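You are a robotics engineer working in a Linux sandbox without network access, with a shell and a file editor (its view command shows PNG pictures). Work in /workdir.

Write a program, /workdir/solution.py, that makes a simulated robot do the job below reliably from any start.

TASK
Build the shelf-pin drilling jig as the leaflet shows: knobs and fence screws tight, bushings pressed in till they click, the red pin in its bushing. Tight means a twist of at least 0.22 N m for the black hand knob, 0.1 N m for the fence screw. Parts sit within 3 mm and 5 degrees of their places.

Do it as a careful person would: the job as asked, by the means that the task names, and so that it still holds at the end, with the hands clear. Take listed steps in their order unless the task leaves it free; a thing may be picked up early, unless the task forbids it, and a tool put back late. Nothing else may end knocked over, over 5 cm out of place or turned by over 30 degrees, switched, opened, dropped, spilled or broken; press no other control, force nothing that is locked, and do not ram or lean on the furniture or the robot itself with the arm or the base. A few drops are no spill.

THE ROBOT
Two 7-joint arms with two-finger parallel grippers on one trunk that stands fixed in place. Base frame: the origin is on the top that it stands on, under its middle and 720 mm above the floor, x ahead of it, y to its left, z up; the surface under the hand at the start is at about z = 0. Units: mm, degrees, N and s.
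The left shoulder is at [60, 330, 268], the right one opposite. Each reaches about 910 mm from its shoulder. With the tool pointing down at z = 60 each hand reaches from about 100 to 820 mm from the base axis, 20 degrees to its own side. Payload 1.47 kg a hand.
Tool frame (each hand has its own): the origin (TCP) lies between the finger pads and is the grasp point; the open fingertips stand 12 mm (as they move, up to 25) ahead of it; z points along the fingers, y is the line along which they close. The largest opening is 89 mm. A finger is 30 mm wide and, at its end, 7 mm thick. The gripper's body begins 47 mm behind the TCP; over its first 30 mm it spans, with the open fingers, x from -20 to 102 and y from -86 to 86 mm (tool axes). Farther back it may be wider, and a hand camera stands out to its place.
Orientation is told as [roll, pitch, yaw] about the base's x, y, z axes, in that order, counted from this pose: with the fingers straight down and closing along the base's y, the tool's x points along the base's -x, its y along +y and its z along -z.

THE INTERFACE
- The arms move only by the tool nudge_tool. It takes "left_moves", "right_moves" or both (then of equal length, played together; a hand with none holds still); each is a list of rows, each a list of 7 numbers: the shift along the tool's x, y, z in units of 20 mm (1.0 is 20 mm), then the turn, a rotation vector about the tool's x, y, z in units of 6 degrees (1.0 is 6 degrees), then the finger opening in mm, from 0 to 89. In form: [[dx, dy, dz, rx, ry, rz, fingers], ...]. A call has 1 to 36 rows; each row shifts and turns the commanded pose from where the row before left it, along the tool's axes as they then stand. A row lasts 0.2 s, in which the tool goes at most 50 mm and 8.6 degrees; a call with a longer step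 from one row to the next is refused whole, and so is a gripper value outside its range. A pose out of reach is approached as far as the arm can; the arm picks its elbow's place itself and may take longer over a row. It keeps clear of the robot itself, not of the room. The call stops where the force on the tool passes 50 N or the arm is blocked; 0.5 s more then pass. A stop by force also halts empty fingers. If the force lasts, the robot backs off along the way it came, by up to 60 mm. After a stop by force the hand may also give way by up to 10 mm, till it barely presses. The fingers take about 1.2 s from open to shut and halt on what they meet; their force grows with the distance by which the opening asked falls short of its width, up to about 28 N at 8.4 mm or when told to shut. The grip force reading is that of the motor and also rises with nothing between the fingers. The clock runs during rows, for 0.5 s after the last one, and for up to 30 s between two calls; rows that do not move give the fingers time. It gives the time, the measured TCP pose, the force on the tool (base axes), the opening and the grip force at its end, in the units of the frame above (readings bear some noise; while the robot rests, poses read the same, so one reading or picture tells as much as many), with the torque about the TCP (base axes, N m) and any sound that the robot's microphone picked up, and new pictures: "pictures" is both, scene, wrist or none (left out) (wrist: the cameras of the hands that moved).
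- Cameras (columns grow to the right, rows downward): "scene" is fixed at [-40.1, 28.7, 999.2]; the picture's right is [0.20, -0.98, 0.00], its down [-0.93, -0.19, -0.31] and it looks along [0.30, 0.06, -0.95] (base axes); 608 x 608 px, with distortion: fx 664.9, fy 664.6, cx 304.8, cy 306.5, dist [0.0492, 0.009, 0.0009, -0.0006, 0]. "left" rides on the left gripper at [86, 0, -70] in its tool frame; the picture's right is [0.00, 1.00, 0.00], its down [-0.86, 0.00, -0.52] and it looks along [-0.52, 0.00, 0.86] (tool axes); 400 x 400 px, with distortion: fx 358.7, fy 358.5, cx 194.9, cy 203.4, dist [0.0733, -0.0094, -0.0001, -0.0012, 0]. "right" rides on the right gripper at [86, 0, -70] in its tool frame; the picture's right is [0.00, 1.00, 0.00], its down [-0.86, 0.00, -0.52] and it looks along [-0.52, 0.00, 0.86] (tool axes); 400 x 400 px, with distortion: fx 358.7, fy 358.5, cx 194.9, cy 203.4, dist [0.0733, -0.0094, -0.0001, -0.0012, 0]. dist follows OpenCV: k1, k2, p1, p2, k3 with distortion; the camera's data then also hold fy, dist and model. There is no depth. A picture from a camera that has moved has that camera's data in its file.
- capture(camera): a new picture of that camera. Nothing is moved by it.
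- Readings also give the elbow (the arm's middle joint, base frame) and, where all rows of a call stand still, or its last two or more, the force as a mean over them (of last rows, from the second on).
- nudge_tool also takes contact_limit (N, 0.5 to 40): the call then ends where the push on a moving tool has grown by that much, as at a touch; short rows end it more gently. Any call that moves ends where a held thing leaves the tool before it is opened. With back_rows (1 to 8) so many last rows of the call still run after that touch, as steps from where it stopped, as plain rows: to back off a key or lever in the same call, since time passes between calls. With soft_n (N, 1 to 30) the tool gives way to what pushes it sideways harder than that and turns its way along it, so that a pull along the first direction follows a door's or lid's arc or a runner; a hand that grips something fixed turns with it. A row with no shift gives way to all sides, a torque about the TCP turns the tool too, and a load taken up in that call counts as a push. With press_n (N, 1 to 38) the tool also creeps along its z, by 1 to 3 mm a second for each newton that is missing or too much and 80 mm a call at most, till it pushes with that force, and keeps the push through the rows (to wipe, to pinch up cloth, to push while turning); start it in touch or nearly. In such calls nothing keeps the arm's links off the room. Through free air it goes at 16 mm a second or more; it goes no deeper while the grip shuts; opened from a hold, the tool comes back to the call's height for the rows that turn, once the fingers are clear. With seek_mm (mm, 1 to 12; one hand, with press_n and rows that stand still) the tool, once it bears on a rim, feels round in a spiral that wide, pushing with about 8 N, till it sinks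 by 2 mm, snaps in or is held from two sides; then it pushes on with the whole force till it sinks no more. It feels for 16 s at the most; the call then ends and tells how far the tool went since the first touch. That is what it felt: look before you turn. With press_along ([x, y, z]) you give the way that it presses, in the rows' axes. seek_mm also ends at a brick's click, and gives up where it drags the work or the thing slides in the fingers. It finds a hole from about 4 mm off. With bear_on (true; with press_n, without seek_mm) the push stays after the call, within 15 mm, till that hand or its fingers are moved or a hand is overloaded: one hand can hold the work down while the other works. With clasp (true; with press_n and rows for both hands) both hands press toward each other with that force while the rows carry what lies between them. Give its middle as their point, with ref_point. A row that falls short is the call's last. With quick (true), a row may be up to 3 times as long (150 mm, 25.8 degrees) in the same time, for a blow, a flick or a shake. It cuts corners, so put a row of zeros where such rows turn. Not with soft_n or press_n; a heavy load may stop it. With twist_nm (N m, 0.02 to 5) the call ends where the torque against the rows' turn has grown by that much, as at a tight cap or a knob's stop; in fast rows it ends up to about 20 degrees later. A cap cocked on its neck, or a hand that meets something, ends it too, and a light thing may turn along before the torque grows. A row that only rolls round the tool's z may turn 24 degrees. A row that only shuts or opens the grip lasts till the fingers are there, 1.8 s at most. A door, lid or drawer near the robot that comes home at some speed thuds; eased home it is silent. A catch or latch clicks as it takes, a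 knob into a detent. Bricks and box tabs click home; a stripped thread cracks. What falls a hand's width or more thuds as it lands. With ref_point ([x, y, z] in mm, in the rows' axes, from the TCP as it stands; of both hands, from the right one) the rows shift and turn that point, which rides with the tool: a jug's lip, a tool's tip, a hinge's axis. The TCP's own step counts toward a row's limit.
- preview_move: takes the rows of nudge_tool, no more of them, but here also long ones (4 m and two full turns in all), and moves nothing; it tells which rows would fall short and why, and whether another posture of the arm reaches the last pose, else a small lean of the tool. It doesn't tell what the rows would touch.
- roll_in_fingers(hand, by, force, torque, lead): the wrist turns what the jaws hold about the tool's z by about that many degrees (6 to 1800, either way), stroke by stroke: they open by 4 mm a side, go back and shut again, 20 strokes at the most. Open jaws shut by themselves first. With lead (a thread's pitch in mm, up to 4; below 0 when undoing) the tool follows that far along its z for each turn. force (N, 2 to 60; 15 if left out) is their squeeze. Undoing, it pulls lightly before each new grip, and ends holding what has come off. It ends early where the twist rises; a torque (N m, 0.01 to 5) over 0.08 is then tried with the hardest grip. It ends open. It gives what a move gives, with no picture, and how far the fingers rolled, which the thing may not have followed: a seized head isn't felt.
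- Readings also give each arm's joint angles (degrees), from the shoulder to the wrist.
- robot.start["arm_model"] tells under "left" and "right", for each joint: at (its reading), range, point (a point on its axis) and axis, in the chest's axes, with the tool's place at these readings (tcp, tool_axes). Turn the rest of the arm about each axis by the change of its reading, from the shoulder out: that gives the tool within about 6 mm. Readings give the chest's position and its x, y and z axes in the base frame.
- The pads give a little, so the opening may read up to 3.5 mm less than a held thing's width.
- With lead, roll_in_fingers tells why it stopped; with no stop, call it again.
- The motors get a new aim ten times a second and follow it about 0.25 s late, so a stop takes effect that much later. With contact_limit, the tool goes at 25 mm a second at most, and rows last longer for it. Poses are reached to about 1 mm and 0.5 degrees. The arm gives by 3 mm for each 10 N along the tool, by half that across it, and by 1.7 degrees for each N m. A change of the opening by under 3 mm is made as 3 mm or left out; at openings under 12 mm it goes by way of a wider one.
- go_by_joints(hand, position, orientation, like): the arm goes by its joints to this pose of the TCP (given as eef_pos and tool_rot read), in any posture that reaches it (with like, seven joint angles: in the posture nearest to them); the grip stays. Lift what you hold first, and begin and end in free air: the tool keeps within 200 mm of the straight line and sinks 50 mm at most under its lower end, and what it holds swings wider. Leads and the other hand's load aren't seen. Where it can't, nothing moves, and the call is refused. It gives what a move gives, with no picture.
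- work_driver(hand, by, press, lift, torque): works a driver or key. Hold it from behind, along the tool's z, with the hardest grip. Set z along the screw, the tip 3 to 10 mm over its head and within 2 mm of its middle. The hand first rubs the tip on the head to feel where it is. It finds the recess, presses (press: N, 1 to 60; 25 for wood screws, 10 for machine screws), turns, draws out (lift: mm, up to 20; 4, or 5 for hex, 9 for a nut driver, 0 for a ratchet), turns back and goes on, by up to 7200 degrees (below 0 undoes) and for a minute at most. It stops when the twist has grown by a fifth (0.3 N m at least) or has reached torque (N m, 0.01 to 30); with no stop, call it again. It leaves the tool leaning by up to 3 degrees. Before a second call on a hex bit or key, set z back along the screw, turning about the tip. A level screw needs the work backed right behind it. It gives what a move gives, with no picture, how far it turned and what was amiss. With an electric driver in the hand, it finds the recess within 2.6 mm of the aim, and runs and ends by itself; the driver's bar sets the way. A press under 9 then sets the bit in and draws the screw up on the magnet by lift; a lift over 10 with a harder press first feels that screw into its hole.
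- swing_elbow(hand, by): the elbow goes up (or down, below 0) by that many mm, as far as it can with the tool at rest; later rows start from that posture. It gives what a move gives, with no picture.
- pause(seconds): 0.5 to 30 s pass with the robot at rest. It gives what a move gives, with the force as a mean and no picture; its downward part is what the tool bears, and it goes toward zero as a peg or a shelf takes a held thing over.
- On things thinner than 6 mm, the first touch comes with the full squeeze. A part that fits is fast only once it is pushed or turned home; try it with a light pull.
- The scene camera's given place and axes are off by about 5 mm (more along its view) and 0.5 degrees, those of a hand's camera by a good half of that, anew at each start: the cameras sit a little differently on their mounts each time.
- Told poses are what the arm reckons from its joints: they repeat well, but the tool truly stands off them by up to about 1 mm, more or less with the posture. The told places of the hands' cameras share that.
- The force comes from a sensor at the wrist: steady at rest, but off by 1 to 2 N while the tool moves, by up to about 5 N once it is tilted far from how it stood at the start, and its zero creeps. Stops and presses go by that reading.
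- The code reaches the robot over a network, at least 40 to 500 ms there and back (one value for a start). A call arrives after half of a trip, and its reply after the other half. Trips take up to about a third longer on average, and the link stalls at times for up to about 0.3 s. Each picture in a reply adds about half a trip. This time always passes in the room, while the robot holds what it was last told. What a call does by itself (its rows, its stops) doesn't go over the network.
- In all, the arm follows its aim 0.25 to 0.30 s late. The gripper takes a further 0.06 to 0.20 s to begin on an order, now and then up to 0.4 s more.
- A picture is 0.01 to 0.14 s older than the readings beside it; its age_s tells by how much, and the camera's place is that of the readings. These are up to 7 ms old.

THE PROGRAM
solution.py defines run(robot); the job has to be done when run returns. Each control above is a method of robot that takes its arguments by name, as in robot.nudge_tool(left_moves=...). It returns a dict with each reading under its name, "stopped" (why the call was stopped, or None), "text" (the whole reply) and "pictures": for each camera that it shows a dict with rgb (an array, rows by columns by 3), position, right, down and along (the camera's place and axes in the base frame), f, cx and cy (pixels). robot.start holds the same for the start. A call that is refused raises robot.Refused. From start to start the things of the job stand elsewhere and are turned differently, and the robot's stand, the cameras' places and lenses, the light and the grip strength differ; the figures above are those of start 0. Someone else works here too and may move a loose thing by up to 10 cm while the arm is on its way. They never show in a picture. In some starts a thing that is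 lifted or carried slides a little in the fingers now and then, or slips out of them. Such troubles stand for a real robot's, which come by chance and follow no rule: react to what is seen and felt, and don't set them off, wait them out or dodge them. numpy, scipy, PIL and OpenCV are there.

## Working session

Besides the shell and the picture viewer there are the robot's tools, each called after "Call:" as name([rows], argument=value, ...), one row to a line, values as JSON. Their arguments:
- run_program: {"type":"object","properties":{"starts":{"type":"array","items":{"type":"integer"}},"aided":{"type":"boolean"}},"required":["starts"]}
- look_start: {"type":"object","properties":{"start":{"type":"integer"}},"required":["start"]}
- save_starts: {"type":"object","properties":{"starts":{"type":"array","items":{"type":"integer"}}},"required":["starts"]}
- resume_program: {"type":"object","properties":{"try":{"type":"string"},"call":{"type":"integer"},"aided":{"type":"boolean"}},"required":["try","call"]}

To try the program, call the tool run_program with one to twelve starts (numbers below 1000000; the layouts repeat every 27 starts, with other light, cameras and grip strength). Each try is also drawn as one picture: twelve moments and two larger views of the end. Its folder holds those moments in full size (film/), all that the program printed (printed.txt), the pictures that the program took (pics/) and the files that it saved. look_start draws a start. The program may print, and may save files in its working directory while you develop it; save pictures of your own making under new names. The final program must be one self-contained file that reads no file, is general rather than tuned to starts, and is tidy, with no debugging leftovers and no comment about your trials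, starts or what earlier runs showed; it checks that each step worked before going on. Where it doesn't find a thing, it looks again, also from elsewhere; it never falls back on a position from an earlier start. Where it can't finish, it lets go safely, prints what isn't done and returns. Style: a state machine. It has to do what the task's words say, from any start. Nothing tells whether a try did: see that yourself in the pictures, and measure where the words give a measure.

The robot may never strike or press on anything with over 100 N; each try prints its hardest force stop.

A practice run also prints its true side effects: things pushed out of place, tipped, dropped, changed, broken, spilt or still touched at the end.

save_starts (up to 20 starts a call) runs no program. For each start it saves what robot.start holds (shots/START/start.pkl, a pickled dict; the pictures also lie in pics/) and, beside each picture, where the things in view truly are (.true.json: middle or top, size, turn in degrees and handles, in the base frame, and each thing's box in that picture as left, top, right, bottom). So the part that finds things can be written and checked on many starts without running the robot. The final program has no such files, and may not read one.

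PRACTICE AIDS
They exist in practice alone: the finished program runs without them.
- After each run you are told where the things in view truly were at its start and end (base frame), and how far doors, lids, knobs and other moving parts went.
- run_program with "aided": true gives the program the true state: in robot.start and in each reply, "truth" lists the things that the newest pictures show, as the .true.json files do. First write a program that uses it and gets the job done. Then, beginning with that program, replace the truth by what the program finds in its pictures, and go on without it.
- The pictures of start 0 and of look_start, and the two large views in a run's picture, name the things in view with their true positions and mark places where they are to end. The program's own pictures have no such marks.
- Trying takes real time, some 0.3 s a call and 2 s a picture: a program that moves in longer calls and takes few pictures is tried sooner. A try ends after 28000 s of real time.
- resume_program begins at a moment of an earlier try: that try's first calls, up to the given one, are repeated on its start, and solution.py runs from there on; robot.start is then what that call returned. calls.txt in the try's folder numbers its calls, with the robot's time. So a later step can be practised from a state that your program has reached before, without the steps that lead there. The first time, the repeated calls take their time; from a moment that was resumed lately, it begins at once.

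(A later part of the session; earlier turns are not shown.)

```bash
cd /workdir && cat src/c_edges.py src/d_kinds.py
```

```text
# ---------------------------------------------------------------- measuring things by their edges

# An outline lies in a thing's own axes, heights counted from its top. Its mix of red, green and blue
# falls along its normals. Where it faces the camera, the edge that shows lies lower by `drop`.
Outline = namedtuple("Outline", "points normals mix drop")
BRIGHT, RED, BLUE, STEEL, ORANGE = (1, 0, 0), (1, -1.7, 0), (-0.5, -0.5, 1), (-0.7, 0, 1), (1, 0, -2)
HIDDEN = np.nan


def circle(radius, mix, drop=0, centre=(0, 0, 0), tilt=0):
    """A round outline; with a radius below zero, that of a hole."""
    angles = np.linspace(0, 2 * np.pi, max(16, int(4 * abs(radius))), endpoint=False)
    normals = np.c_[np.cos(angles), np.sin(angles), 0 * angles]
    normals = Rotation.from_euler("y", tilt, degrees=True).apply(normals)
    return Outline(centre + radius * normals, normals, mix, drop)


def rectangle(size, mix, drop=0, shrink=0):
    points, normals = [], []
    for axis, sign in ((0, 1), (0, -1), (1, 1), (1, -1)):
        normal, half = sign * np.eye(3)[axis], size[1 - axis]
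        for along in np.linspace(3 - half, half - 3, max(8, int(half / 2))):
            points.append(normal * (size[axis] - shrink) + along * np.eye(3)[1 - axis])
            normals.append(normal)
    return Outline(np.array(points), np.array(normals), mix, drop)


def edge_offsets(view, mix, points, normals, reach):
    """How far along each normal the mix falls most steeply; NaN where there is no clear edge."""
    steps = np.arange(-reach - 0.4, reach + 0.5, 0.2)
    lines = points[:, None] + steps[:, None] * normals[:, None]
    sideways = np.cross(normals, (0, 0, 0.5))[:, None]
    light = sum(view.sample(view.linear, lines + k * sideways) for k in (-1, 0, 1)) / 3
    fall = -gaussian_filter1d(light @ mix, 1.5, axis=1, order=1, mode="nearest") / 0.2
    rows, peak = np.arange(len(points)), fall[:, 2:-2].argmax(1) + 2
    before, most, after = (fall[rows, peak + k] for k in (-1, 0, 1))
    clear = (most >= np.maximum(before, after)) & (most > 0.05 * (light[rows, peak] @ np.abs(mix)) + 0.002)
    return np.where(clear, steps[peak] + 0.1 * (before - after) / np.minimum(before - 2 * most + after, -1e-9), np.nan)


def edge_equations(view, outlines, pose, reach, blocks):
    """One row for each edge point in sight: how the pose and the camera's mount move it, and its offset."""
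    origin, rows = np.array([pose[0], pose[1], pose[3]]), [np.zeros((0, 11))]
    coarse = max(1, np.linalg.norm(view.eye - origin) / 220)
    for points, normals, mix, drop in outlines:
        points, normals = origin + points @ turn(pose[2]).T, normals @ turn(pose[2]).T
        facing = ((view.eye - points) * normals).sum(1) > 0
        points[facing, 2] -= drop
        use = np.isfinite(points[:, 2])
        use[use] = view.sees(points[use], blocks)
        if use.any():
            points, normals = points[use], normals[use]
            rays = points - view.eye
            across = np.cross(np.cross(normals, (0, 0, 1)), rays)
            across /= (across * normals).sum(1, keepdims=True)
            rows.append(np.c_[across[:, :2], np.radians(np.cross(points - origin, across)[:, 2]), across[:, 2],
                              -across @ view.axes, -np.cross(rays, across) @ view.axes,
                              edge_offsets(view, np.array(mix, float), points, normals, reach * coarse)])
    return np.vstack(rows) / coarse


def fit(views, outlines, pose, reach=4, blocks=(), free=(1, 1, 0, 0)):
    """Moves the pose's free figures till the outlines lie on the edges; also gives the share that does."""
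    pose, prior = np.array(pose, float), np.where(free, 0.05, 1e9)
    for span in (reach, max(reach / 2, 1.5), 1.5, 1.0):
        rows = np.vstack([edge_equations(view, outlines, pose, span, blocks) for view in views])
        found = rows[np.isfinite(rows[:, -1])]
        if len(found) < 8:
            return pose, 0.0
        shift, rest = robust_solve(found[:, :4], found[:, -1], prior, span / 3)
        pose += shift
    return pose, np.sum(abs(rest) < 0.5) / len(rows)


def fit_mount(views, things):
    """The correction of a camera's mount under which all views agree on where the things lie."""
    correction, poses = np.zeros(6), np.array([pose for _, pose in things], float)
    for span in (8, 6, 4, 2, 1.2, 1.2):
        rows = []
        for view in views:
            view.remount(correction)
            for k, (outlines, _) in enumerate(things):
                own = edge_equations(view, outlines, poses[k], span, ())
                rows.append(np.c_[np.kron(np.eye(len(things))[k], own[:, :3]), own[:, 4:]])
        rows = np.vstack(rows)
        found = rows[np.isfinite(rows[:, -1])]
        shift, rest = robust_solve(found[:, :-1], found[:, -1], np.full(found.shape[1] - 1, 1e-3), span / 4)
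        poses[:, :3] += shift[:-6].reshape(-1, 3)
        correction += shift[-6:]
    return correction, np.sum(abs(rest) < 0.5) / max(len(rows), 1)


# ---------------------------------------------------------------- the things of the job

# size: half width, half length and height. tops: the heights at which its top may be met.
# bite: how far below its top the fingertips take it.
Kind = namedtuple("Kind", "name size outlines search tops bite")


def board(name, size, colour, outlines, bite=0):
    return Kind(name, size, outlines, partial(find_board, size, colour), (size[2],), bite)


def disc(name, radius, height, score, outlines, tops, bite):
    return Kind(name, (radius, radius, height), outlines, partial(find_round, score), tops, bite)


def holes(radius, ys, x=0, depth=0):
    return [circle(-radius, BRIGHT, centre=(x, y, -depth)) for y in ys]


BASE = board("base", (55, 146, BASE_TOP), "other",
             [rectangle((55, 146), BRIGHT, HIDDEN, 0.4), *holes(3.5, SCREW_YS, FENCE_X, 4)])
BASE_CLOSE_UP = [rectangle((55, 146), BRIGHT, 0, 0.4), *BASE.outlines[1:]]
BAR = board("guide bar", (18, 143, 18), "red",
            [rectangle((18, 143), RED, 18, 0.1), *holes(6.2, BUSHING_YS), *holes(4.4, STUD_YS)], 14)
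FENCE = board("fence", (10, 100, 20), "other", [rectangle((10, 100), BRIGHT, HIDDEN, 0.3), *holes(3.3, SCREW_YS)], 12)
BUSHING_TRAY = board("bushing tray", (45, 72.5, 24), "other", [rectangle((45, 72.5), BRIGHT, HIDDEN, 0.3)])
PARTS_TRAY = board("parts tray", (45, 72.5, 18), "other", [rectangle((45, 72.5), BRIGHT, HIDDEN, 0.3)])
SPACER = disc("spacer", 14, 20, spacer_score, [circle(13.7, BLUE, HIDDEN), circle(-4.6, BLUE)], (20,), 14)
WASHER = disc("washer", 12, 2, washer_score, [circle(11.7, STEEL, 0.3)], (20, PEG_TOP, 2), 5)
LEANING_WASHER = WASHER._replace(name="leaning washer", outlines=[circle(11.7, STEEL, 0.3, tilt=29)], tops=(25.4,))
KNOB = disc("knob", 17, 22.5, knob_score, [circle(7.6, BRIGHT), circle(-4.4, BRIGHT)], (22.5,), 13.5)
BUSHING = disc("bushing", 9, 25, bushing_score, [circle(8.6, STEEL, HIDDEN)], (33,), 6.5)
PIN = disc("pin", 9, 47, pin_score, [circle(9, RED, 13.5, (0, 0, -1.5))], (49,), 13)
SCREW = disc("screw", 5.4, 34, screw_score, [circle(5.3, STEEL, HIDDEN, (0, 0, -0.5))], (38,), 7)
DRIVER = Kind("driver", (21, 21, 220), [rectangle((20, 20), ORANGE, HIDDEN)], find_column, (DRIVER_TOP,), 49.5)


class Thing:
    """A thing of some kind at some pose. Its colours fit by `score`, and this `share` of its edges shows."""

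    def __init__(self, kind, pose, score=1.0, share=1.0):
        self.kind, self.pose, self.score, self.share = kind, np.array(pose, float), score, share

    @property
    def is_round(self):
        return self.kind.size[0] == self.kind.size[1] and self.kind is not DRIVER

    @property
    def blocks(self):
        size = self.kind.size
        return post(self.pose, self.pose[3], size[0], size[2]) if self.is_round else [box(self.pose, size)]

    def measured(self, views, reach=4, blocks=()):
        pose, share = fit(views, self.kind.outlines, self.pose, reach, blocks, (1, 1, not self.is_round, 0))
        return Thing(self.kind, pose, self.score, share)


def find(kind, views, centre, half, pegs=(), least=0.5):
    """The things of this kind that the views show round this place, best first."""
    guesses = [Thing(kind, *guess) for top in kind.tops for guess in kind.search(views, centre, half, top)]
    things = [guess.measured(views, 5) for guess in guesses]
    if kind is WASHER:
        things += [leaning_washer(views, guess, peg) for guess in guesses for peg in pegs
                   if 8 < apart(guess.pose, peg) < 24]
    found = []
    for thing in sorted(things, key=lambda thing: -thing.share * thing.score):
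        if thing.share > least and all(apart(thing.pose, other.pose) > 1.7 * kind.size[0] for other in found):
            found.append(thing)
    return found


def leaning_washer(views, washer, peg):
    """The washer, taken to lean with its high edge on this peg."""
    for reach in (5, 2):
        pose = (*washer.pose[:2], bearing(peg, washer.pose), *LEANING_WASHER.tops)
        washer = Thing(LEANING_WASHER, pose, washer.score).measured(views, reach)
    return washer
```

```bash
cd /workdir && cat src/e_hand.py dev.py
```

```text
# ---------------------------------------------------------------- the hands

DOWN = np.diag([-1.0, 1.0, -1.0])
SHOULDERS = {"left": (60, 330), "right": (60, -330)}
WIDE, ALONG = 89, -90
LOW, HIGH = 160, 320

# A held thing: its kind, where the middle of its top lies in tool axes, its heading less the tool's
# yaw, and the hand's place and yaw when it took the thing.
Load = namedtuple("Load", "kind offset skew origin yaw")


def fingertips(opening):
    """How far the fingertips stand ahead of the TCP."""
    return np.interp(opening, (28, 36, 45, 60, 89), (25.2, 24.6, 23.5, 21.2, 12.3))


def hand_shape(opening):
    """Points that fill the fingers and the body of a hand, in tool axes."""
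    half, tip = opening / 2, fingertips(opening)
    finger = np.vstack([lattice((-15, half, tip - 15), (15, half + 7, tip), 4),
                        lattice((-15, half, tip - 38), (15, half + 14, tip - 15), 7),
                        lattice((-20, half, -77), (20, half + 30, tip - 38), 12),
                        lattice((-20, 0, -77), (20, half + 42, -47), 12)])
    return np.vstack([finger, finger * (1, -1, 1), lattice((20, -35, -110), (110, 35, -47), 18),
                      lattice((-45, -45, -250), (45, 45, -77), 30)])


class Hand:
    """An arm with its gripper and its camera. The tool always points down; its yaw is not wrapped."""

    def __init__(self, robot, side):
        self.robot, self.side, self.reply = robot, side, robot.start
        self.correction, self.bias, self.lens_to_tcp = np.zeros(6), np.zeros(3), None
        self.aim, self.axes, self.load = self.tcp, self.tool, None
        self.opening = min(WIDE, float(self.width))
        wrist = self.reading("joint angles")[6] * (1 if side == "left" else -1)
        near = bearing(SHOULDERS[side], self.aim) - 180 + wrist
        self.yaw = near + wrap(self.reading("tool_rot")[2] - near, 360)

    def reading(self, name):
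        return np.array(self.reply[f"{self.side}_{name}"], float)

    @property
    def tcp(self):
        return self.reading("eef_pos") - self.bias

    @property
    def tool(self):
        return Rotation.from_euler("xyz", self.reading("tool_rot"), degrees=True).as_matrix() @ DOWN

    @property
    def width(self):
        return self.reading("gripper_width")

    @property
    def twist(self):
        return self.reading("wrist_torque")[2]

    def yaw_range(self, place):
        """The yaws that the wrist allows over this place."""
        azimuth = bearing(SHOULDERS[self.side], place)
        return azimuth - 345, azimuth - 12

    def shape(self, place, yaw, opening=None):
        """Points that fill the hand and its load with the TCP at this place."""
        points = hand_shape(self.width if opening is None else opening)
        if self.load:
            x, y, height = self.load.kind.size
            own = lattice((-x, -y, -height), (x, y, 0), 20) @ (DOWN @ turn(self.load.skew)).T
            points = np.vstack([points, self.load.offset + own])
        return place + points @ (turn(yaw) @ DOWN).T

    def note(self, reply, lost=False):
        """Takes in a reply, and draws the pose that is thought commanded towards the measured one."""
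        self.reply = reply
        lost = lost or np.linalg.norm(self.tcp - self.aim) > 3
        if lost or np.linalg.norm(self.reading("contact_force")) < 2.5:
            trust = 1 if lost else 0.5
            error = Rotation.from_matrix(self.tool @ self.axes.T).as_rotvec()
            self.aim = self.aim + trust * (self.tcp - self.aim)
            self.axes = Rotation.from_rotvec(trust * error).as_matrix() @ self.axes
        self.yaw += wrap(bearing((0, 0), -self.axes[:2, 0]) - self.yaw, 360)

    def play(self, path, **options):
        """Runs a list of (place, tool axes, yaw) as rows; tells whether the robot stopped it."""
        for first in range(0, len(path), 36):
            rows = []
            for place, axes, self.yaw in path[first:first + 36]:
                shift = self.axes.T @ (place - self.aim) / 20
                spin = Rotation.from_matrix(self.axes.T @ axes).as_rotvec(degrees=True) / 6
                rows.append([float(value) for value in (*shift, *spin, self.opening)])
                self.aim, self.axes = place, axes
            self.reply = self.robot.nudge_tool(**{f"{self.side}_moves": rows}, **options)
            if self.reply["stopped"]:
                break
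        self.note(self.reply, lost=bool(self.reply["stopped"]))
        return bool(self.reply["stopped"])

    def line(self, waypoints, step, spin=8):
        """The path through a list of (place, yaw), in short enough rows."""
        path, start, yaw = [], self.aim, self.yaw
        for end, end_yaw in waypoints:
            count = int(np.ceil(max(np.linalg.norm(end - start) / step, abs(end_yaw - yaw) / spin, 1)))
            places, yaws = np.linspace(start, end, count + 1)[1:], np.linspace(yaw, end_yaw, count + 1)[1:]
            path += [(place, turn(angle) @ DOWN, angle) for place, angle in zip(places, yaws)]
            start, yaw = np.array(end, float), end_yaw
        return path

    def move(self, *waypoints, step=40):
        """Goes through free air by a list of (place, yaw)."""
        path = self.line([(np.array(place, float), yaw) for place, yaw in waypoints], step)
        if self.play(path + path[-1:]) or np.linalg.norm(self.tcp - path[-1][0]) > 6:
            raise Trouble(f"the {self.side} hand did not get to its place")

    def settle(self, place, yaw):
        """Goes a short way, and corrects till the hand is measured to be there."""
        self.move((place, yaw), step=15)
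        for _ in range(3):
            shift, error = place - self.tcp, Rotation.from_matrix(turn(yaw) @ DOWN @ self.tool.T).as_rotvec()
            if np.hypot(*shift[:2]) < 0.3 and np.degrees(np.linalg.norm(error)) < 0.3:
                break
            self.play([(self.aim + 0.7 * shift, Rotation.from_rotvec(0.7 * error).as_matrix() @ self.axes, self.yaw)])

    def slide(self, height, step, limit=None):
        """Goes straight up or down; tells whether a touch of `limit` newtons ended that."""
        count = int(abs(height - self.aim[2]) / step) + 1
        places = np.linspace(self.aim, (*self.aim[:2], height), count + 1)[1:]
        return self.play([(place, self.axes, self.yaw) for place in places], **({"contact_limit": limit} if limit else {}))

    def roll(self, angle, spin=23, **options):
        """Turns clockwise, seen from above; tells whether the robot stopped that."""
        angles = np.linspace(0, angle, int(abs(angle) / spin) + 2)[1:]
        return self.play([(self.aim, self.axes @ turn(part), self.yaw - part) for part in angles], **options)

    def grip(self, opening):
        self.opening = opening
        self.play([(self.aim, self.axes, self.yaw)])

    def look(self):
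        picture = self.robot.capture(camera=self.side)["pictures"][self.side]
        tcp, half, tip = self.tcp, self.width / 2, fingertips(self.width)
        if self.lens_to_tcp is not None:
            tcp[:2] = (picture["position"] + camera_axes(picture) @ self.lens_to_tcp)[:2]
        margin = 7 if self.lens_to_tcp is None else 1.5
        fingers = [Block(tcp, self.tool, np.array([-15, low, -60]) - margin, np.array([15, high, tip]) + margin)
                   for low, high in ((half, half + 40), (-half - 40, -half))]
        return View(picture, self.correction, tcp, self.tool, fingers)

    def calibrate(self, views, correction):
        """Takes the camera's correction, and ties the pose readings to the camera's poses in these views."""
        matrix = np.vstack([np.c_[np.eye(3, 2), camera_axes(view.picture)] for view in views])
        gaps = np.concatenate([view.tcp - view.picture["position"] for view in views])
        solution = np.linalg.lstsq(matrix, gaps, rcond=None)[0]
        self.correction, self.lens_to_tcp = correction, solution[2:]
        self.shift_readings((*solution[:2], 0))

    def shift_readings(self, excess):
        self.bias, self.aim = self.bias + excess, self.aim - excess


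# ======== development wrapper
import pickle as _pk, time as _time, traceback as _tb
_run=run
def run(robot):
    f=open('trace.txt','w'); G=globals(); S={'n':0,'t':0,'pic':0,'T':{}}; views=[]
    def log(*a): print(*a,file=f,flush=True)
    def fm(a,d=1): return '['+' '.join(f'{x:.{d}f}' for x in np.ravel(a))+']'
    def truth(r):
        for t in r.get('truth',[]):
            key=(t['name'],tuple(t['centre']),t.get('tilt'))
            if key not in S['T']: S['T'][key]=1; log('      T',t['name'],t['centre'],t.get('yaw'),t.get('tilt'))
    class P:
        start=robot.start; Refused=robot.Refused
        def __getattr__(s,name):
            def call(**kw):
                r=getattr(robot,name)(**kw); S['n']+=1
                if name=='capture': S['pic']+=1; truth(r); return r
                h='left' if 'left_moves' in kw else 'right' if 'right_moves' in kw else kw.get('hand'); S['t']=r['time_s']
                import sys; fr=sys._getframe(1); names=[]
                while fr and len(names)<3:
                    if fr.f_code.co_name not in('play','w','<lambda>','<listcomp>'): names.append(fr.f_code.co_name)
                    fr=fr.f_back
                log(f"#{S['n']} {r['time_s']:.0f} {h[0]} {names[1]}.{names[0]}",fm(r[h+'_eef_pos']),fm(r[h+'_tool_rot']),'F'+fm(r[h+'_contact_force']),'Tz%.2f'%r[h+'_wrist_torque'][2],'w',r[h+'_gripper_width'],('STOP '+r['stopped'][:150]) if r['stopped'] else '',r.get('heard',''))
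                if name=='work_driver': log(r['text'][r['text'].find('chest axes'):])
                return r
            return call
    _look=Hand.look
    def look(h):
        v=_look(h); v.n=S['pic']; views.append(dict(n=v.n,call=S['n'],side=h.side,cor=h.correction,tcp=v.tcp,tool=v.tool,blocks=[tuple(b) for b in v.blocks],width=float(h.width),state=S.get('state'),load=h.load and (h.load.kind.name,h.load.offset,h.load.skew)))
        log('   look',v.n); return v
    Hand.look=look
    _fit=G['fit']
    def fit(vs,outlines,pose,*a,**k):
        p,q=_fit(vs,outlines,pose,*a,**k)
        import sys; fr=sys._getframe(1); n=fr.f_code.co_name
        if n=='measured': n=fr.f_locals['self'].kind.name+'/'+fr.f_back.f_code.co_name
        if not n.endswith(('find','<listcomp>','leaning_washer')): log('   fit',n,[v.n for v in vs],fm(p,2),'d',fm(p[:3]-np.array(pose[:3]),2),'%.2f'%q)
        return p,q
    G['fit']=fit
    _find=G['find']
    def find(kind,vs,*a,**k):
        T=_find(kind,vs,*a,**k); log('   find',kind.name,[v.n for v in vs],*['%s%s %.2f*%.2f'%(fm(t.pose),'L' if t.kind is LEANING_WASHER else '',t.share,t.score) for t in T[:8]]); return T
    G['find']=find
    _cal=Hand.calibrate
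    def cal(h,vs,c): _cal(h,vs,c); log('   cal',fm(c[:3]),fm(np.degrees(c[3:])),fm(h.bias,2),fm(h.lens_to_tcp,2))
    Hand.calibrate=cal
    _states=Builder.states
    def states(b):
        A=_states(b); S['b']=b
        def wrapd(name,fn):
            def w():
                log('==',name,'call',S['n'],'t',S['t']); S['state']=name
                if name==STOP_AT: raise SystemExit
                try: fn()
                except Exception as e: log('!!',name,repr(e)); raise
            return w
        return {k:wrapd(k,v) for k,v in A.items()}
    Builder.states=states
    truth(robot.start); t0=_time.process_time()
    try: _run(P())
    except SystemExit: pass
    except Exception: log(_tb.format_exc()); print(_tb.format_exc()[-600:])
    _pk.dump(views,open('views.pkl','wb')); print('calls',S['n'],'t',S['t'],'cpu %.0f'%(_time.process_time()-t0))
STOP_AT=None
```

```bash
cd /workdir && cat src/f_build.py
```

```text
# ---------------------------------------------------------------- the job

# Where a part belongs on the jig. rim: the height of its top as its foot meets the stud or the hole.
# mark: the outline of what receives it, with that outline's height.
Seat = namedtuple("Seat", "kind x y rim top mark")
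SPACER_SEATS = [Seat(SPACER, BAR_X, y, STUD_TOP + 20, SPACER_TOP, None) for y in STUD_YS]
BAR_SEAT = Seat(BAR, BAR_X, 0, STUD_TOP + 18, BAR_TOP, None)
WASHER_SEATS = [Seat(WASHER, BAR_X, y, STUD_TOP + 2, WASHER_TOP, None) for y in STUD_YS]
KNOB_SEATS = [Seat(KNOB, BAR_X, y, STUD_TOP + 22.5, KNOB_TOP, None) for y in STUD_YS]
BUSHING_SEATS = [Seat(BUSHING, BAR_X, y, BAR_TOP + 25, BUSHING_TOP, (holes(6.2, [0]), BAR_TOP)) for y in BUSHING_YS]
PIN_SEAT = Seat(PIN, BAR_X, BUSHING_YS[-1], BUSHING_TOP + 47, PIN_TOP, (BUSHING.outlines, BUSHING_TOP))
FENCE_SEAT = Seat(FENCE, FENCE_X, 0, BASE_TOP + 20, FENCE_TOP, None)
SCREW_SEATS = [Seat(SCREW, FENCE_X, y, FENCE_TOP + 34, LOOSE_SCREW_TOP, (holes(3.3, [0]), FENCE_TOP)) for y in SCREW_YS]

# The places, round the one aimed at, at which a part is tried on its seat.
PECKS = [np.zeros(2)] + [spot((0, 0, angle + 30 * ring), 1.2 * ring, 0) for ring in (1, 1.75) for angle in range(0, 360, 60)]
PARKS = {"left": (300, 430, HIGH), "right": (300, -340, HIGH)}
LOOKOUTS = [(330, 180), (380, 60), (280, 290), (450, 180)]
COLUMNS = [part for shoulder in SHOULDERS.values() for part in post(shoulder, 400, 75, 400)]
ATTEMPTS = 5


class Builder:
    """What is known about the bench, and the steps of the job."""

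    def __init__(self, robot):
        self.robot, self.left, self.right = robot, Hand(robot, "left"), Hand(robot, "right")
        self.jig, self.seated, self.things, self.leaflet = None, [], [], []
        self.shunned, self.surveys, self.stand = [], 0, None

    # ------------------------------------------------------------ knowing where things are

    def pose_of(self, seat):
        return np.array([*spot(self.jig, seat.x, seat.y), self.jig[2], seat.top])

    @property
    def pegs(self):
        return [spot(thing.pose, *peg) for thing in self.things if thing.kind is PARTS_TRAY for peg in PEGS]

    def jig_blocks(self, but=None):
        return [part for seat in self.seated if seat is not but for part in Thing(seat.kind, self.pose_of(seat)).blocks]

    def obstacles(self, but=None):
        blocks = COLUMNS + self.leaflet + [part for thing in self.things if thing is not but for part in thing.blocks]
        if self.jig is not None:
            blocks += Thing(BASE, self.jig).blocks + self.jig_blocks()
            blocks += [part for y in STUD_YS for part in post(spot(self.jig, BAR_X, y), STUD_TOP, 4, STUD_TOP)]
        return blocks + [part for peg in self.pegs for part in post(peg, PEG_TOP, 7, PEG_TOP)]

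    def look_from(self, hand, place, height, yaw=ALONG):
        self.travel(hand, (*place[:2], height), yaw)
        view = hand.look()
        view.blocks += self.leaflet
        return view

    def find_jig(self):
        """Finds the base, looking from one place after another."""
        self.use(self.left, WIDE)
        for lookout in LOOKOUTS:
            view = self.look_from(self.left, lookout, HIGH)
            bases = find(BASE, [view], lookout, (170, 260))
            if bases and bases[0].score > 0.4:
                self.jig = bases[0].pose
                self.things = self.things or find(BAR, [view], spot(self.jig, 130, 0), 130, least=0.3)[:1]
                return
        raise Trouble("the base is not in sight")

    def calibrate(self, hand):
        """Learns how the camera sits from views all round the base, and the fingertips' height by touch."""
        self.use(hand, WIDE)
        middle = spot(self.jig, 30, 0)
        low, high = hand.yaw_range(middle)
        yaws = [yaw for yaw in range(90, -451, -90) if low - 5 < yaw < high + 5]
        views = [self.look_from(hand, middle, 130, yaw) for yaw in yaws]
        views += [self.look_from(hand, middle - 50 * turn(yaw)[:2, 0], 250, yaw) for yaw in yaws[::-1] if yaw % 180 == 0]
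        bars = [(BAR.outlines, thing.pose) for thing in self.things if thing.kind is BAR]
        correction, _ = fit_mount(views, [(BASE_CLOSE_UP, self.jig), *bars])
        for view in views:
            view.remount(correction)
        pose, share = fit(views, BASE_CLOSE_UP, self.jig, 10, free=(1, 1, 1, 0))
        if share < 0.7:
            raise Trouble("the views of the base do not agree")
        self.jig = pose
        hand.calibrate(views, correction)
        hand.opening = 24
        self.travel(hand, (*spot(self.jig, -23, 0), BASE_TOP + 33), ALONG)
        if not hand.slide(BASE_TOP + 18, 0.7, 2.5):
            raise Trouble("the base is not felt")
        hand.shift_readings((0, 0, hand.tcp[2] - fingertips(hand.width) - BASE_TOP))
        hand.slide(LOW, 30)

    def survey(self):
        """Looks over the bench and notes all that is not yet on the jig; each time from other places."""
        shift = spot((0, 0, 130 * self.surveys), 35 * (self.surveys > 0), 0)
        self.surveys += 1
        sights = []
        for hand, places in ((self.left, ((30, 340), (130, 340), (130, 130), (60, 130))),
                             (self.right, ((110, -190), (10, -220)))):
            self.use(hand, WIDE)
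            sights += [self.look_from(hand, spot(self.jig, *place) + shift, HIGH) for place in places]
        left, middle, right = sights[:2], sights[2:4], sights[4:]
        self.leaflet = self.leaflet or find_leaflet(sights[:4], spot(self.jig, 250, 0), (100, 160))
        for view in sights:
            view.blocks += self.leaflet + self.jig_blocks()
        self.things = [thing for thing in self.things if thing.kind in (BUSHING_TRAY, PARTS_TRAY)]
        for kind, count, views, centre, half in (
                (BUSHING_TRAY, 1, left, (30, 280), 80), (PARTS_TRAY, 1, right, (30, -280), 80),
                (BAR, 1, middle, (60, 0), (210, 160)), (FENCE, 1, middle, (60, 0), (210, 160)),
                (SPACER, 2, left + middle, (90, 170), (240, 320)), (KNOB, 2, left + middle, (90, 170), (240, 320)),
                (BUSHING, 6, left + middle, (50, 170), (200, 320)), (PIN, 1, right, (30, -250), 170),
                (WASHER, 2, right, (30, -250), 170), (SCREW, 2, right, (30, -250), 170),
                (DRIVER, 1, right, (110, -260), 150)):
            missing = count - sum(known.kind is kind for known in self.things + self.seated)
            if missing > 0:
                found = find(kind, views, spot(self.jig, *centre), half, self.pegs, 0.4)
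                self.things += [thing for thing in found if not self.is_phantom(thing)][:missing]

    def is_phantom(self, thing):
        """Whether it would reach into the base or a tray, or has turned out not to be there."""
        middle = np.array([[*thing.pose[:2], thing.pose[3] - 1]])
        solids = Thing(BASE, self.jig).blocks + [box(other.pose, other.kind.size) for other in self.things
                                                 if not other.is_round]
        return (clearance(middle, solids) < (0 if thing.is_round else 5)
                or any(kind is thing.kind and apart(place, thing.pose) < 6 for kind, place in self.shunned))

    def sight_jig(self, hand, seat):
        """Goes over the seat and measures the jig from there; gives the view."""
        for _ in range(3):
            pose = self.pose_of(seat)
            view = self.look_from(hand, pose, LOW, pose[2] + ALONG)
            blocks = self.jig_blocks() + (self.load_in(hand, view).blocks if hand.load else [])
            jig, share = fit([view], BASE_CLOSE_UP, self.jig, 5, blocks, (1, 1, 1, 0))
            if share < 0.6:
                self.refind_jig(hand)
            else:
                self.jig = jig
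                if apart(self.pose_of(seat), pose) < 4:
                    return view
        raise Trouble("the jig is not where it was")

    def refind_jig(self, hand):
        view = self.look_from(hand, spot(self.jig, 0, 60), HIGH)
        bases = find(BASE, [view], self.jig[:2], 130)
        if bases:
            self.jig = bases[0].pose

    @staticmethod
    def load_in(hand, view):
        """The held thing, where it is thought to be in this view."""
        x, y, top = view.tcp + view.tool @ hand.load.offset
        return Thing(hand.load.kind, (x, y, bearing((0, 0), -view.tool[:2, 0]) + hand.load.skew, top))

    def shows(self, view, seat):
        """Whether the view shows the part on its seat."""
        expected = Thing(seat.kind, self.pose_of(seat))
        seen = expected.measured([view], 2, self.jig_blocks(but=seat))
        return seen.share > 0.45 and apart(seen.pose, expected.pose) < 2

    # ------------------------------------------------------------ moving about

    def use(self, hand, opening=None):
        """Gets the other hand out of this one's way."""
        self.park(self.right if hand is self.left else self.left)
        if opening and not hand.load:
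            hand.opening = opening

    def park(self, hand):
        if np.linalg.norm(hand.aim - PARKS[hand.side]) > 10:
            self.travel(hand, PARKS[hand.side], ALONG)

    def travel(self, hand, place, yaw):
        """Goes up, across and down, by the first route that keeps clear of all tall things."""
        if apart(hand.aim, place) < 8 and abs(hand.yaw - yaw) < 6:
            hand.move((place, yaw))
            return
        tall = [part for part in self.obstacles() if part.origin[2] + part.high[2] > PIN_TOP + 5]
        routes = []
        for level in (LOW, HIGH):
            level = max(level, hand.aim[2], place[2])
            start, end = np.array([*hand.aim[:2], level]), np.array([*place[:2], level])
            routes.append([(start, hand.yaw), (end, yaw)])
            if self.jig is not None:
                pivot = np.array([*spot(self.jig, 30, 0), level])
                turns = np.clip((hand.yaw, yaw), *hand.yaw_range(pivot))
                routes.append([(start, hand.yaw), (pivot, turns[0]), (pivot, turns[1]), (end, yaw)])

        def room(route):
            steps = hand.line(route, 30, 15)[len(hand.line(route[:1], 30, 15)) - 1:]
            return min(15, *(clearance(hand.shape(at, angle)[::3], tall) for at, _, angle in steps))

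        route = routes[0] if room(routes[0]) >= 15 else max(routes, key=lambda route: round(room(route) / 3))
        hand.move(*route, (place, yaw))

    # ------------------------------------------------------------ taking things

    def roomiest_yaw(self, hand, thing, opening):
        """The yaw at which the open hand stands round the thing with most room."""
        low, high = hand.yaw_range(thing.pose)
        if thing.kind is LEANING_WASHER:
            yaws = thing.pose[2] + np.arange(-720, 361, 180)
        elif thing.is_round:
            yaws = np.arange(-450, 91, 10)
        else:
            return thing.pose[2] + ALONG
        tips = max(thing.pose[3] - thing.kind.bite, thing.pose[3] - thing.kind.size[2])
        place = np.array([*thing.pose[:2], tips + fingertips(opening)])
        blocks = [part for part in self.obstacles(but=thing)
                  if part.origin[2] + part.high[2] > tips + 1 and clearance(place[None], [part]) < 200]
        return max(yaws[(low < yaws) & (yaws < high)],
                   key=lambda yaw: min(9, clearance(hand.shape(place, yaw, opening), blocks)) - abs(yaw - ALONG) / 150)

    def examine(self, hand, kind):
        """Brings the hand over a thing of this kind and measures it from there."""
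        choice = [thing for thing in self.things if thing.kind.size == kind.size]
        if not choice:
            raise Trouble(f"no {kind.name} is in sight")
        thing = choice[0]
        yaw = self.roomiest_yaw(hand, thing, hand.opening)
        for _ in range(3):
            top = thing.pose[3]
            views = [self.look_from(hand, thing.pose, height, yaw) for height in (max(LOW, top + 110), top + 75)]
            if kind is DRIVER or thing.is_round:
                found = find(kind, views, thing.pose[:2], 15, self.pegs, 0.55)
            else:
                found = [seen for seen in [thing.measured(views, 6)] if seen.share > 0.55]
            self.things.remove(thing)
            if not found:
                raise Trouble(f"the {kind.name} is not where it was")
            before, thing = thing, found[0]
            self.things.insert(0, thing)
            earlier, yaw = yaw, self.roomiest_yaw(hand, thing, hand.opening)
            if apart(thing.pose, before.pose) < 10 and abs(yaw - earlier) < 25:
                break
        return thing, yaw

    def fetch(self, hand, kind):
        """Takes a thing of this kind and lifts it clear."""
        width = 2 * kind.size[0]
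        self.use(hand, width + (26 if kind is DRIVER else 11))
        thing, yaw = self.examine(hand, kind)
        x, y, heading, top = thing.pose
        hand.settle(np.array([x, y, top + 10 + fingertips(hand.opening)]), yaw)
        if kind is WASHER:
            touched = hand.slide(top - kind.bite + fingertips(width), 0.7, 2)
            blocked = touched and hand.tcp[2] - fingertips(hand.width) > top - 0.8
        else:
            blocked = hand.slide(top - kind.bite + fingertips(width), 3, 4)
        if blocked:
            raise Trouble(f"the fingers do not get round the {kind.name}")
        hand.grip(0)
        if abs(hand.width - width) > 2.5:
            raise Trouble(f"the fingers missed the {kind.name}")
        self.things.remove(thing)
        hand.load = Load(thing.kind, np.array([0, 0, hand.tcp[2] - top]), heading - yaw, hand.tcp, yaw)
        hand.slide(hand.aim[2] + (90 if kind is DRIVER else 25), 4)
        self.check_load(hand)

    @staticmethod
    def check_load(hand):
        if abs(hand.width - 2 * hand.load.kind.size[0]) > 2.5:
            name, hand.load = hand.load.kind.name, None
            raise Trouble(f"the {name} is lost")

    def lay_flat(self, hand):
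        """Lays a washer that is held aslant on the table where the guide bar lay."""
        place = spot(self.jig, 105, 0)
        self.travel(hand, (*place, 45), ALONG)
        hand.slide(25, 1, 1.5)
        self.let_go(hand)
        self.things.insert(0, Thing(WASHER, (*place, 0, 2)))

    @staticmethod
    def let_go(hand, height=LOW):
        kind, hand.load = hand.load.kind, None
        hand.grip(2 * kind.size[0] + (26 if kind is DRIVER else 9))
        hand.slide(hand.aim[2] + 20, 8)
        hand.slide(max(height, hand.aim[2]), 30)

    # ------------------------------------------------------------ putting things in place

    def carry_to(self, hand, seat):
        """Brings the part over its seat, fetching it if need be; gives the pose at which it is to go down."""
        if not hand.load:
            if not Thing(seat.kind, np.zeros(4)).is_round:
                self.use(hand, 60)
                self.sight_jig(hand, seat)
            self.fetch(hand, seat.kind)
        if hand.load.kind is LEANING_WASHER:
            self.lay_flat(hand)
            self.fetch(hand, WASHER)
        view = self.sight_jig(hand, seat)
        self.check_load(hand)
        expected = self.load_in(hand, view)
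        seen = expected.measured([view], 3)
        if seen.share > 0.5 and seat.kind in (KNOB, BAR, FENCE):
            offset = view.tool.T @ (np.array([*seen.pose[:2], seen.pose[3]]) - view.tcp)
            hand.load = hand.load._replace(offset=offset, skew=hand.load.skew + seen.pose[2] - expected.pose[2])
        pose = self.pose_of(seat)
        if seat.mark:
            outlines, height = seat.mark
            mark, share = fit([view], outlines, (*pose[:3], height), 2, expected.blocks)
            if share > 0.5 and apart(mark, pose) < 1.5:
                pose[:2] = mark[:2]
        return pose

    @staticmethod
    def insert(hand, pose, rim):
        """Feels the held thing past the rim, trying round about, and lowers it till it rests."""
        load = hand.load
        yaw = hand.yaw if Thing(load.kind, pose).is_round else pose[2] - load.skew
        offset = turn(yaw) @ DOWN @ load.offset
        height = rim + 6
        for peck in PECKS:
            hand.settle(np.array([*(pose[:2] + peck), height]) - offset, yaw)
            touched = hand.slide(max(rim - 6, pose[3] - 2) - offset[2], 0.8, 2.5)
            top = hand.tcp[2] + offset[2]
            if top < rim - 2.2:
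                if top > pose[3] + 1:
                    hand.slide(pose[3] - 2 - offset[2], 3, 5 if touched else 4)
                return hand.tcp[2] + offset[2]
            height = top + 3
            hand.slide(height - offset[2], 3)
        raise Trouble(f"the {load.kind.name} does not go in")

    def fit_part(self, hand, seat):
        """Sets a part on its seat, and sees that it is there."""
        self.insert(hand, self.carry_to(hand, seat), seat.rim)
        self.let_go(hand)
        if not self.shows(self.sight_jig(hand, seat), seat):
            raise Trouble(f"the {seat.kind.name} is not on its seat")
        self.seated.append(seat)

    def press(self, hand, seat, force):
        """Presses on a seated part with the shut fingers; gives the height of its top."""
        hand.opening = 0
        place = self.pose_of(seat)
        self.travel(hand, (*place[:2], seat.top + 14 + fingertips(0)), place[2] + ALONG)
        hand.grip(0)
        hand.slide(seat.top - 3 + fingertips(0), 1, 3)
        if force:
            hand.slide(hand.aim[2] - 18, 1, force)
        height = hand.tcp[2] - fingertips(0)
        return height

    def fit_bushing(self, seat):
        """Drops a bushing into its hole and presses it home till it clicks."""
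        hand = self.left
        if seat not in self.seated:
            self.insert(hand, self.carry_to(hand, seat), seat.rim)
            self.let_go(hand, 0)
            self.seated.append(seat)
        height = self.press(hand, seat, 36)
        clicked = "heard" in hand.reply
        hand.slide(LOW, 30)
        if not clicked and abs(height - seat.top) > 0.6:
            raise Trouble("the bushing did not click")

    def start_knob(self, seat):
        """Sets a knob on its stud and turns it onto the thread."""
        hand = self.left
        pose = self.carry_to(hand, seat)
        self.insert(hand, pose + (0, 0, 0, 7.5), seat.rim)
        hand.slide(hand.aim[2] - 2.3, 1)
        hand.roll(240, 15, twist_nm=0.2)
        self.let_go(hand)
        self.seated.append(seat)

    def tighten_knob(self, seat):
        """Runs a knob down and tightens it, while the other hand holds the jig by the guide bar."""
        hand, helper = (self.left, self.right) if seat.y > 0 else (self.right, self.left)
        self.use(helper, 54)
        hold = BAR_SEAT._replace(y=-np.sign(seat.y) * 80)
        self.sight_jig(helper, hold)
        x, y, heading, _ = self.pose_of(hold)
        yaw = heading + (ALONG if helper is self.left else ALONG - 180)
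        self.travel(helper, (x, y, BAR_TOP + 35), yaw)
        helper.settle(np.array([x, y, BAR_TOP + 32]), yaw)
        if helper.slide(BAR_TOP - 14 + fingertips(36), 3, 5):
            raise Trouble("the fingers do not get round the guide bar")
        helper.grip(0)
        hand.opening = 45
        place = self.pose_of(seat)
        first = hand.yaw_range(place)[1] - 15
        view = self.look_from(hand, place, LOW, first)
        knob = Thing(KNOB, place + (0, 0, 0, 7))
        jig, share = fit([view], BASE_CLOSE_UP, self.jig, 4, self.jig_blocks() + knob.blocks, (1, 1, 1, 0))
        if share > 0.5:
            place = spot(jig, seat.x, seat.y)
        hand.settle(np.array([*place[:2], KNOB_TOP + 40]), first)
        if hand.slide(KNOB_TOP + 15, 3, 5):
            raise Trouble("the fingers do not get round the knob")
        twist = self.screw_down(hand)
        hand.slide(LOW, 20)
        helper.grip(54)
        helper.slide(LOW, 20)
        self.park(helper)
        if twist < 0.27:
            raise Trouble("the knob is not tight")
        height = self.press(hand, seat, 0)
        hand.slide(LOW, 30)
        if abs(height - KNOB_TOP) > 1.5:
            raise Trouble("the knob is not down")

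    @staticmethod
    def screw_down(hand):
        """Turns the knob stroke by stroke till it is tight; gives the greatest twist."""
        first, height, snug, greatest = hand.yaw, hand.aim[2], False, 0
        for _ in range(18):
            slack = hand.twist
            hand.grip(0)
            if abs(hand.width - 2 * KNOB.size[0]) > 2.5:
                raise Trouble("the fingers missed the knob")
            if snug:
                while greatest < KNOB_TWIST and first - hand.yaw < 2 * LOBE:
                    hand.roll(5, 5)
                    greatest = max(greatest, hand.twist - slack)
            else:
                hand.slide(height - 1, 1)
                hand.roll(5 * LOBE, twist_nm=0.1)
            snug = snug or bool(hand.reply["stopped"])
            hand.grip(45)
            if greatest > 0.27:
                break
            hand.slide(height, 2)
            hand.roll(-LOBE * np.floor((first + 10 - hand.yaw) / LOBE))
            first = hand.yaw
        return greatest

    # ------------------------------------------------------------ the driver

    def take_driver(self):
        """Takes the driver; the hole that it leaves in the stand tells where its bit is."""
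        hand = self.right
        self.fetch(hand, DRIVER)
        load = hand.load
        hole, share = fit([hand.look()], holes(4.5, [0]), (*load.origin[:2], 0, STAND_TOP), 5)
        if share < 0.5:
            hole[:2] = load.origin[:2]
        lean = (hole[:2] - load.origin[:2]) / (load.origin[2] - STAND_TOP)
        tip = (turn(load.yaw) @ DOWN).T @ (*(lean * (DRIVER.size[2] + load.offset[2])), 0)
        hand.load = load._replace(offset=load.offset + tip)
        self.stand = np.array([*hole[:2], load.yaw + load.skew, DRIVER_TOP])

    def drive_screw(self, seat):
        """Sets the bit on a screw and runs the driver till its clutch clicks."""
        hand = self.right
        self.check_load(hand)
        pose = self.pose_of(seat)
        yaw = pose[2] + ALONG
        view = self.look_from(hand, pose, HIGH - 20, yaw)
        blocks = self.load_in(hand, view).blocks
        jig, share = fit([view], BASE_CLOSE_UP, self.jig, 6, self.jig_blocks() + blocks, (1, 1, 1, 0))
        if share < 0.5:
            raise Trouble("the jig is not where it was")
        self.jig = jig
        pose = self.pose_of(seat)
        tip = turn(yaw) @ DOWN @ (hand.load.offset + (0, 0, DRIVER.size[2]))
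        for peck in PECKS[:7]:
            hand.settle(np.array([*(pose[:2] + 2.5 * peck), LOOSE_SCREW_TOP + 12]) - tip, yaw)
            hand.slide(FENCE_TOP - 3 - tip[2], 1, 3)
            hand.slide(hand.aim[2] + 7, 3)
            hand.note(self.robot.work_driver(hand=hand.side, by=3600, press=12, lift=4, torque=0.3), lost=True)
            done = "heard" in hand.reply and hand.tcp[2] + tip[2] < SCREW_TOP - 1
            hand.slide(hand.aim[2] + 20, 4)
            if done:
                return
        raise Trouble("the screw is not tight")

    def stow_driver(self):
        hand = self.right
        self.check_load(hand)
        self.travel(hand, (*self.stand[:2], HIGH - 20), hand.load.yaw)
        top = self.insert(hand, self.stand, STAND_TOP + DRIVER.size[2])
        if top > DRIVER_TOP + 25:
            raise Trouble("the driver does not go into its stand")
        self.let_go(hand, HIGH)
        self.things.append(Thing(DRIVER, self.stand))

    # ------------------------------------------------------------ the state machine

    def clear_hands(self):
        for hand in (self.right, self.left):
            self.park(hand)

    def recover(self):
        """Frees the hands from the work; one that has a load keeps it. If none has, looks round anew."""
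        for hand in (self.left, self.right):
            if not hand.load and hand.aim[2] < LOW - 5:
                hand.grip(min(WIDE, hand.width + 10))
            if hand.aim[2] < LOW - 5:
                hand.slide(LOW, 10)
        if self.surveys and not (self.left.load or self.right.load):
            self.survey()

    def give_up(self):
        """Puts down what is held where it came from, and clears the hands."""
        for hand in (self.left, self.right):
            if hand.load:
                self.travel(hand, (*hand.load.origin[:2], hand.load.origin[2] + 90), hand.load.yaw)
                hand.slide(hand.load.origin[2] - 2, 2, 4)
                self.let_go(hand)
        self.clear_hands()

    def states(self):
        """The states of the job in the leaflet's order, each with its action."""
        left, right = self.left, self.right
        states = {"clear the hands": self.clear_hands, "find the jig": self.find_jig,
                  "calibrate the left hand": partial(self.calibrate, left),
                  "calibrate the right hand": partial(self.calibrate, right), "survey the bench": self.survey}
        for name, action, seats in (
                ("fit spacer", partial(self.fit_part, left), SPACER_SEATS),
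                ("fit guide bar", partial(self.fit_part, right), [BAR_SEAT]),
                ("fit washer", partial(self.fit_part, right), WASHER_SEATS),
                ("start knob", self.start_knob, KNOB_SEATS),
                ("tighten knob", self.tighten_knob, KNOB_SEATS[::-1]),
                ("press in bushing", self.fit_bushing, BUSHING_SEATS),
                ("fit pin", partial(self.fit_part, right), [PIN_SEAT]),
                ("fit fence", partial(self.fit_part, right), [FENCE_SEAT]),
                ("set screw", partial(self.fit_part, right), SCREW_SEATS)):
            states.update({f"{name} {number}": partial(action, seat) for number, seat in enumerate(seats, 1)})
        states["take the driver"] = self.take_driver
        states.update({f"drive screw {n}": partial(self.drive_screw, seat) for n, seat in enumerate(SCREW_SEATS, 1)})
        return {**states, "put the driver back": self.stow_driver, "withdraw": self.clear_hands}


def run(robot):
    """Goes from state to state; a state that fails leads to "recover" and back, or to "give up"."""
    builder = Builder(robot)
    actions = builder.states()
    pending, failures = list(actions), 0
    actions.update({"recover": builder.recover, "give up": builder.give_up})
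    state = pending[0]
    while state != "end":
        try:
            actions[state]()
        except (Trouble, robot.Refused) as trouble:
            print(f"{state}: {trouble}")
            failures += 1
            state = "end" if state == "give up" else "recover" if failures < ATTEMPTS else "give up"
            continue
        if state == pending[0]:
            pending, failures = pending[1:], 0
        state = "end" if state == "give up" or not pending else pending[0]
    print("Not done: " + ", ".join(pending) if pending else "The jig is built.")
```

```bash
cd /workdir && ls runs | tail -8 && ls runs/022_start40 && sed -n '/== fit washer 1/,$p' runs/022_start40/trace.txt | cut -c1-170 | head -70
```

```text
021_start14
021_start21
021_start3
021_start4
021_start5
021_start9
022_start31
022_start40
calls.txt
film
film.png
pics
printed.txt
solution.py
trace.txt
views.pkl
== fit washer 1 call 164 t 281.9
#165 285 r travel.move [247.6 -184.3 159.3] [-0.2 0.0 -100.1] F[0.0 -0.3 -0.3] Tz0.00 w 34.4  
   look 33
#167 287 r travel.move [248.0 -184.4 94.7] [-0.3 -0.1 -100.0] F[-0.1 -0.1 -0.4] Tz0.00 w 34.4  
   look 34
   find washer [33, 34] [248.6 -183.5 -0.0 20.0] 0.86*0.91
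#169 289 r settle.move [248.6 -183.7 55.2] [0.4 0.0 -100.1] F[0.1 -0.1 0.0] Tz0.00 w 34.4  
#170 290 r fetch.settle [248.8 -185.4 54.0] [-0.3 -0.1 -100.0] F[-0.2 -0.2 -0.4] Tz0.00 w 34.4  
#171 290 r fetch.settle [248.6 -183.7 54.0] [0.0 0.3 -100.1] F[-0.1 0.1 -0.2] Tz0.00 w 34.4  
#172 291 r fetch.settle [247.9 -184.8 54.9] [0.1 -0.4 -100.1] F[0.0 -0.2 -0.6] Tz0.00 w 34.4  
#173 296 r fetch.slide [248.0 -184.6 42.7] [0.1 -0.4 -100.1] F[0.0 -0.3 0.1] Tz0.00 w 34.4 STOP stopped in row 19 (right hand): the force on the tool changed by as much a
#174 298 r fetch.grip [250.2 -183.8 45.2] [0.3 -0.2 -100.3] F[3.7 -2.4 4.7] Tz-0.06 w 10.8  
!! fit washer 1 Trouble('the fingers missed the washer')
#175 299 r recover.grip [250.2 -183.9 45.2] [0.3 -0.2 -100.3] F[-0.3 0.1 0.2] Tz0.01 w 20.4  
#176 302 r recover.slide [248.8 -184.8 156.6] [0.4 -0.1 -99.8] F[-0.3 0.0 -0.5] Tz0.00 w 20.4  
#177 305 r travel.move [300.7 -341.0 319.0] [-0.1 0.0 -90.2] F[0.1 0.0 -0.2] Tz0.00 w 20.4  
#178 308 l travel.move [279.7 426.2 319.5] [0.1 0.0 -90.1] F[0.1 0.0 0.0] Tz-0.01 w 88.8  
      T fender washer [249.0, -184.0, 19.0] -90.0 0
   look 35
#180 310 l travel.move [380.0 425.5 319.7] [0.0 0.0 -90.1] F[0.0 -0.1 -0.2] Tz0.00 w 88.8  
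   look 36
#182 313 l travel.move [378.5 214.9 320.4] [0.0 0.0 -90.1] F[0.0 0.0 -0.2] Tz-0.01 w 88.8  
   look 37
#184 315 l travel.move [308.6 216.3 319.9] [0.0 0.0 -90.1] F[0.1 0.1 0.0] Tz0.00 w 88.8  
   look 38
#186 317 l travel.move [299.5 429.7 320.3] [0.0 0.0 -90.1] F[0.0 -0.3 0.2] Tz0.00 w 88.8  
#187 321 r travel.move [356.6 -103.9 319.6] [-0.1 0.0 -90.2] F[-0.1 0.0 0.0] Tz0.01 w 88.8  
   look 39
#189 323 r travel.move [255.9 -134.1 319.4] [-0.1 0.0 -90.2] F[0.1 0.0 -0.2] Tz0.00 w 88.8  
   look 40
   find fence [37, 38] [438.7 31.6 3.5 20.0] 1.00*0.72 [224.9 110.8 0.1 20.0] 0.96*0.44 [496.0 -12.7 0.8 20.0] 0.50*0.64 [232.9 191.0 -6.3 20.0] 0.43*0.35
   find knob [35, 36, 37, 38] [444.0 358.6 -0.0 22.5] 0.99*0.70 [453.2 255.0 -0.0 22.5] 0.93*0.69
   find bushing [35, 36, 37, 38] [305.7 315.0 0.0 33.0] 1.00*0.98 [305.1 365.0 0.0 33.0] 1.00*0.98 [253.8 315.0 -0.0 33.0] 0.97*0.98 [253.4 365.0 0.0 33.0] 0.97*0.97 [253
   find pin [39, 40] [305.6 -243.4 -0.0 49.0] 0.92*0.96 [255.9 -40.0 0.0 49.0] 0.67*0.50
   find washer [39, 40] [249.1 -183.3 -0.0 20.0] 0.88*0.92 [260.6 -239.1 -61.0 25.4]L 0.55*0.74
   find screw [39, 40] [305.9 -143.5 -0.0 38.0] 0.90*0.88 [305.8 -193.4 -0.0 38.0] 0.82*0.83 [265.0 -233.6 -0.0 38.0] 0.71*0.50 [253.1 -181.7 -0.0 38.0] 0.50*0.54
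   find driver [39, 40]
== fit washer 1 call 190 t 323.2
#191 334 r travel.move [248.6 -185.0 159.8] [-0.3 -0.2 -99.9] F[-0.2 -0.2 -0.4] Tz0.01 w 35.2  
   look 41
#193 335 r travel.move [248.8 -184.7 95.3] [-0.2 -0.1 -99.9] F[-0.1 0.0 -0.1] Tz0.01 w 35.2  
   look 42
   find washer [41, 42] [249.8 -183.2 -0.0 20.0] 0.85*0.91
#195 337 r settle.move [249.7 -183.8 54.8] [0.0 0.3 -99.8] F[-0.3 -0.1 -0.1] Tz0.01 w 35.2  
#196 338 r fetch.settle [249.7 -183.8 55.0] [0.0 0.3 -99.8] F[-0.3 0.2 -0.1] Tz0.01 w 35.2  
#197 339 r fetch.settle [249.4 -183.8 54.7] [0.2 -0.4 -100.3] F[0.0 0.1 -0.1] Tz0.01 w 35.2  
#198 340 r fetch.settle [249.5 -183.8 53.7] [-0.3 -0.1 -99.9] F[-0.2 0.1 -0.5] Tz0.01 w 35.2  
#199 344 r fetch.slide [249.1 -184.3 42.8] [-0.2 -0.1 -99.8] F[0.0 -0.2 0.0] Tz0.00 w 35.2 STOP stopped in row 18 (right hand): the force on the tool changed by as much a
#200 346 r fetch.grip [250.6 -183.9 45.1] [-0.1 0.0 -99.9] F[0.6 -2.2 6.3] Tz0.01 w 10.8  
!! fit washer 1 Trouble('the fingers missed the washer')
#201 348 r recover.grip [250.5 -184.0 45.1] [-0.1 0.0 -99.9] F[0.0 -0.1 0.0] Tz0.00 w 20.8  
#202 351 r recover.slide [248.8 -184.3 159.4] [0.0 0.1 -99.9] F[0.1 -0.2 -0.2] Tz0.00 w 20.4  
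#203 354 r travel.move [299.4 -341.4 319.3] [0.2 0.0 -90.4] F[0.1 0.0 0.1] Tz0.00 w 20.4  
#204 356 l travel.move [295.6 364.9 320.3] [0.1 0.0 -90.1] F[0.1 0.0 -0.1] Tz-0.01 w 88.8  
      T fender washer [250.0, -183.0, 19.0] -87.0 0
   look 43
#206 358 l travel.move [396.0 364.8 319.9] [0.0 0.0 -90.1] F[0.1 -0.1 0.0] Tz0.00 w 88.8  
   look 44
#208 361 l travel.move [394.4 154.3 319.9] [0.0 0.0 -90.1] F[0.0 0.2 -0.1] Tz0.00 w 88.8  
   look 45
#210 363 l travel.move [324.9 155.8 319.9] [0.1 0.0 -90.1] F[0.4 0.1 0.0] Tz-0.01 w 88.8  
   look 46
#212 366 l travel.move [299.3 429.2 320.1] [-0.2 0.0 -89.7] F[0.3 0.2 -0.2] Tz-0.01 w 88.8  
#213 368 r travel.move [372.6 -164.6 319.0] [-0.1 -0.3 -90.1] F[-0.2 0.0 -0.1] Tz0.01 w 88.8  
   look 47
#215 370 r travel.move [272.1 -194.9 319.5] [-0.3 0.1 -90.0] F[-0.1 -0.2 -0.3] Tz0.01 w 88.8  
   look 48
   find fence [45, 46] [438.5 31.3 3.6 20.0] 0.99*0.78 [495.6 -7.4 0.8 20.0] 0.53*0.62 [224.7 101.8 0.2 20.0] 0.98*0.32
   find knob [43, 44, 45, 46] [443.5 358.4 0.0 22.5] 1.00*0.73 [453.7 255.0 -0.0 22.5] 0.94*0.67
   find bushing [43, 44, 45, 46] [253.7 265.2 0.0 33.0] 1.00*0.99 [305.7 265.1 0.0 33.0] 1.00*0.98 [305.4 315.4 0.0 33.0] 1.00*0.97 [305.0 365.2 0.0 33.0] 1.00*0.97 [253.
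```

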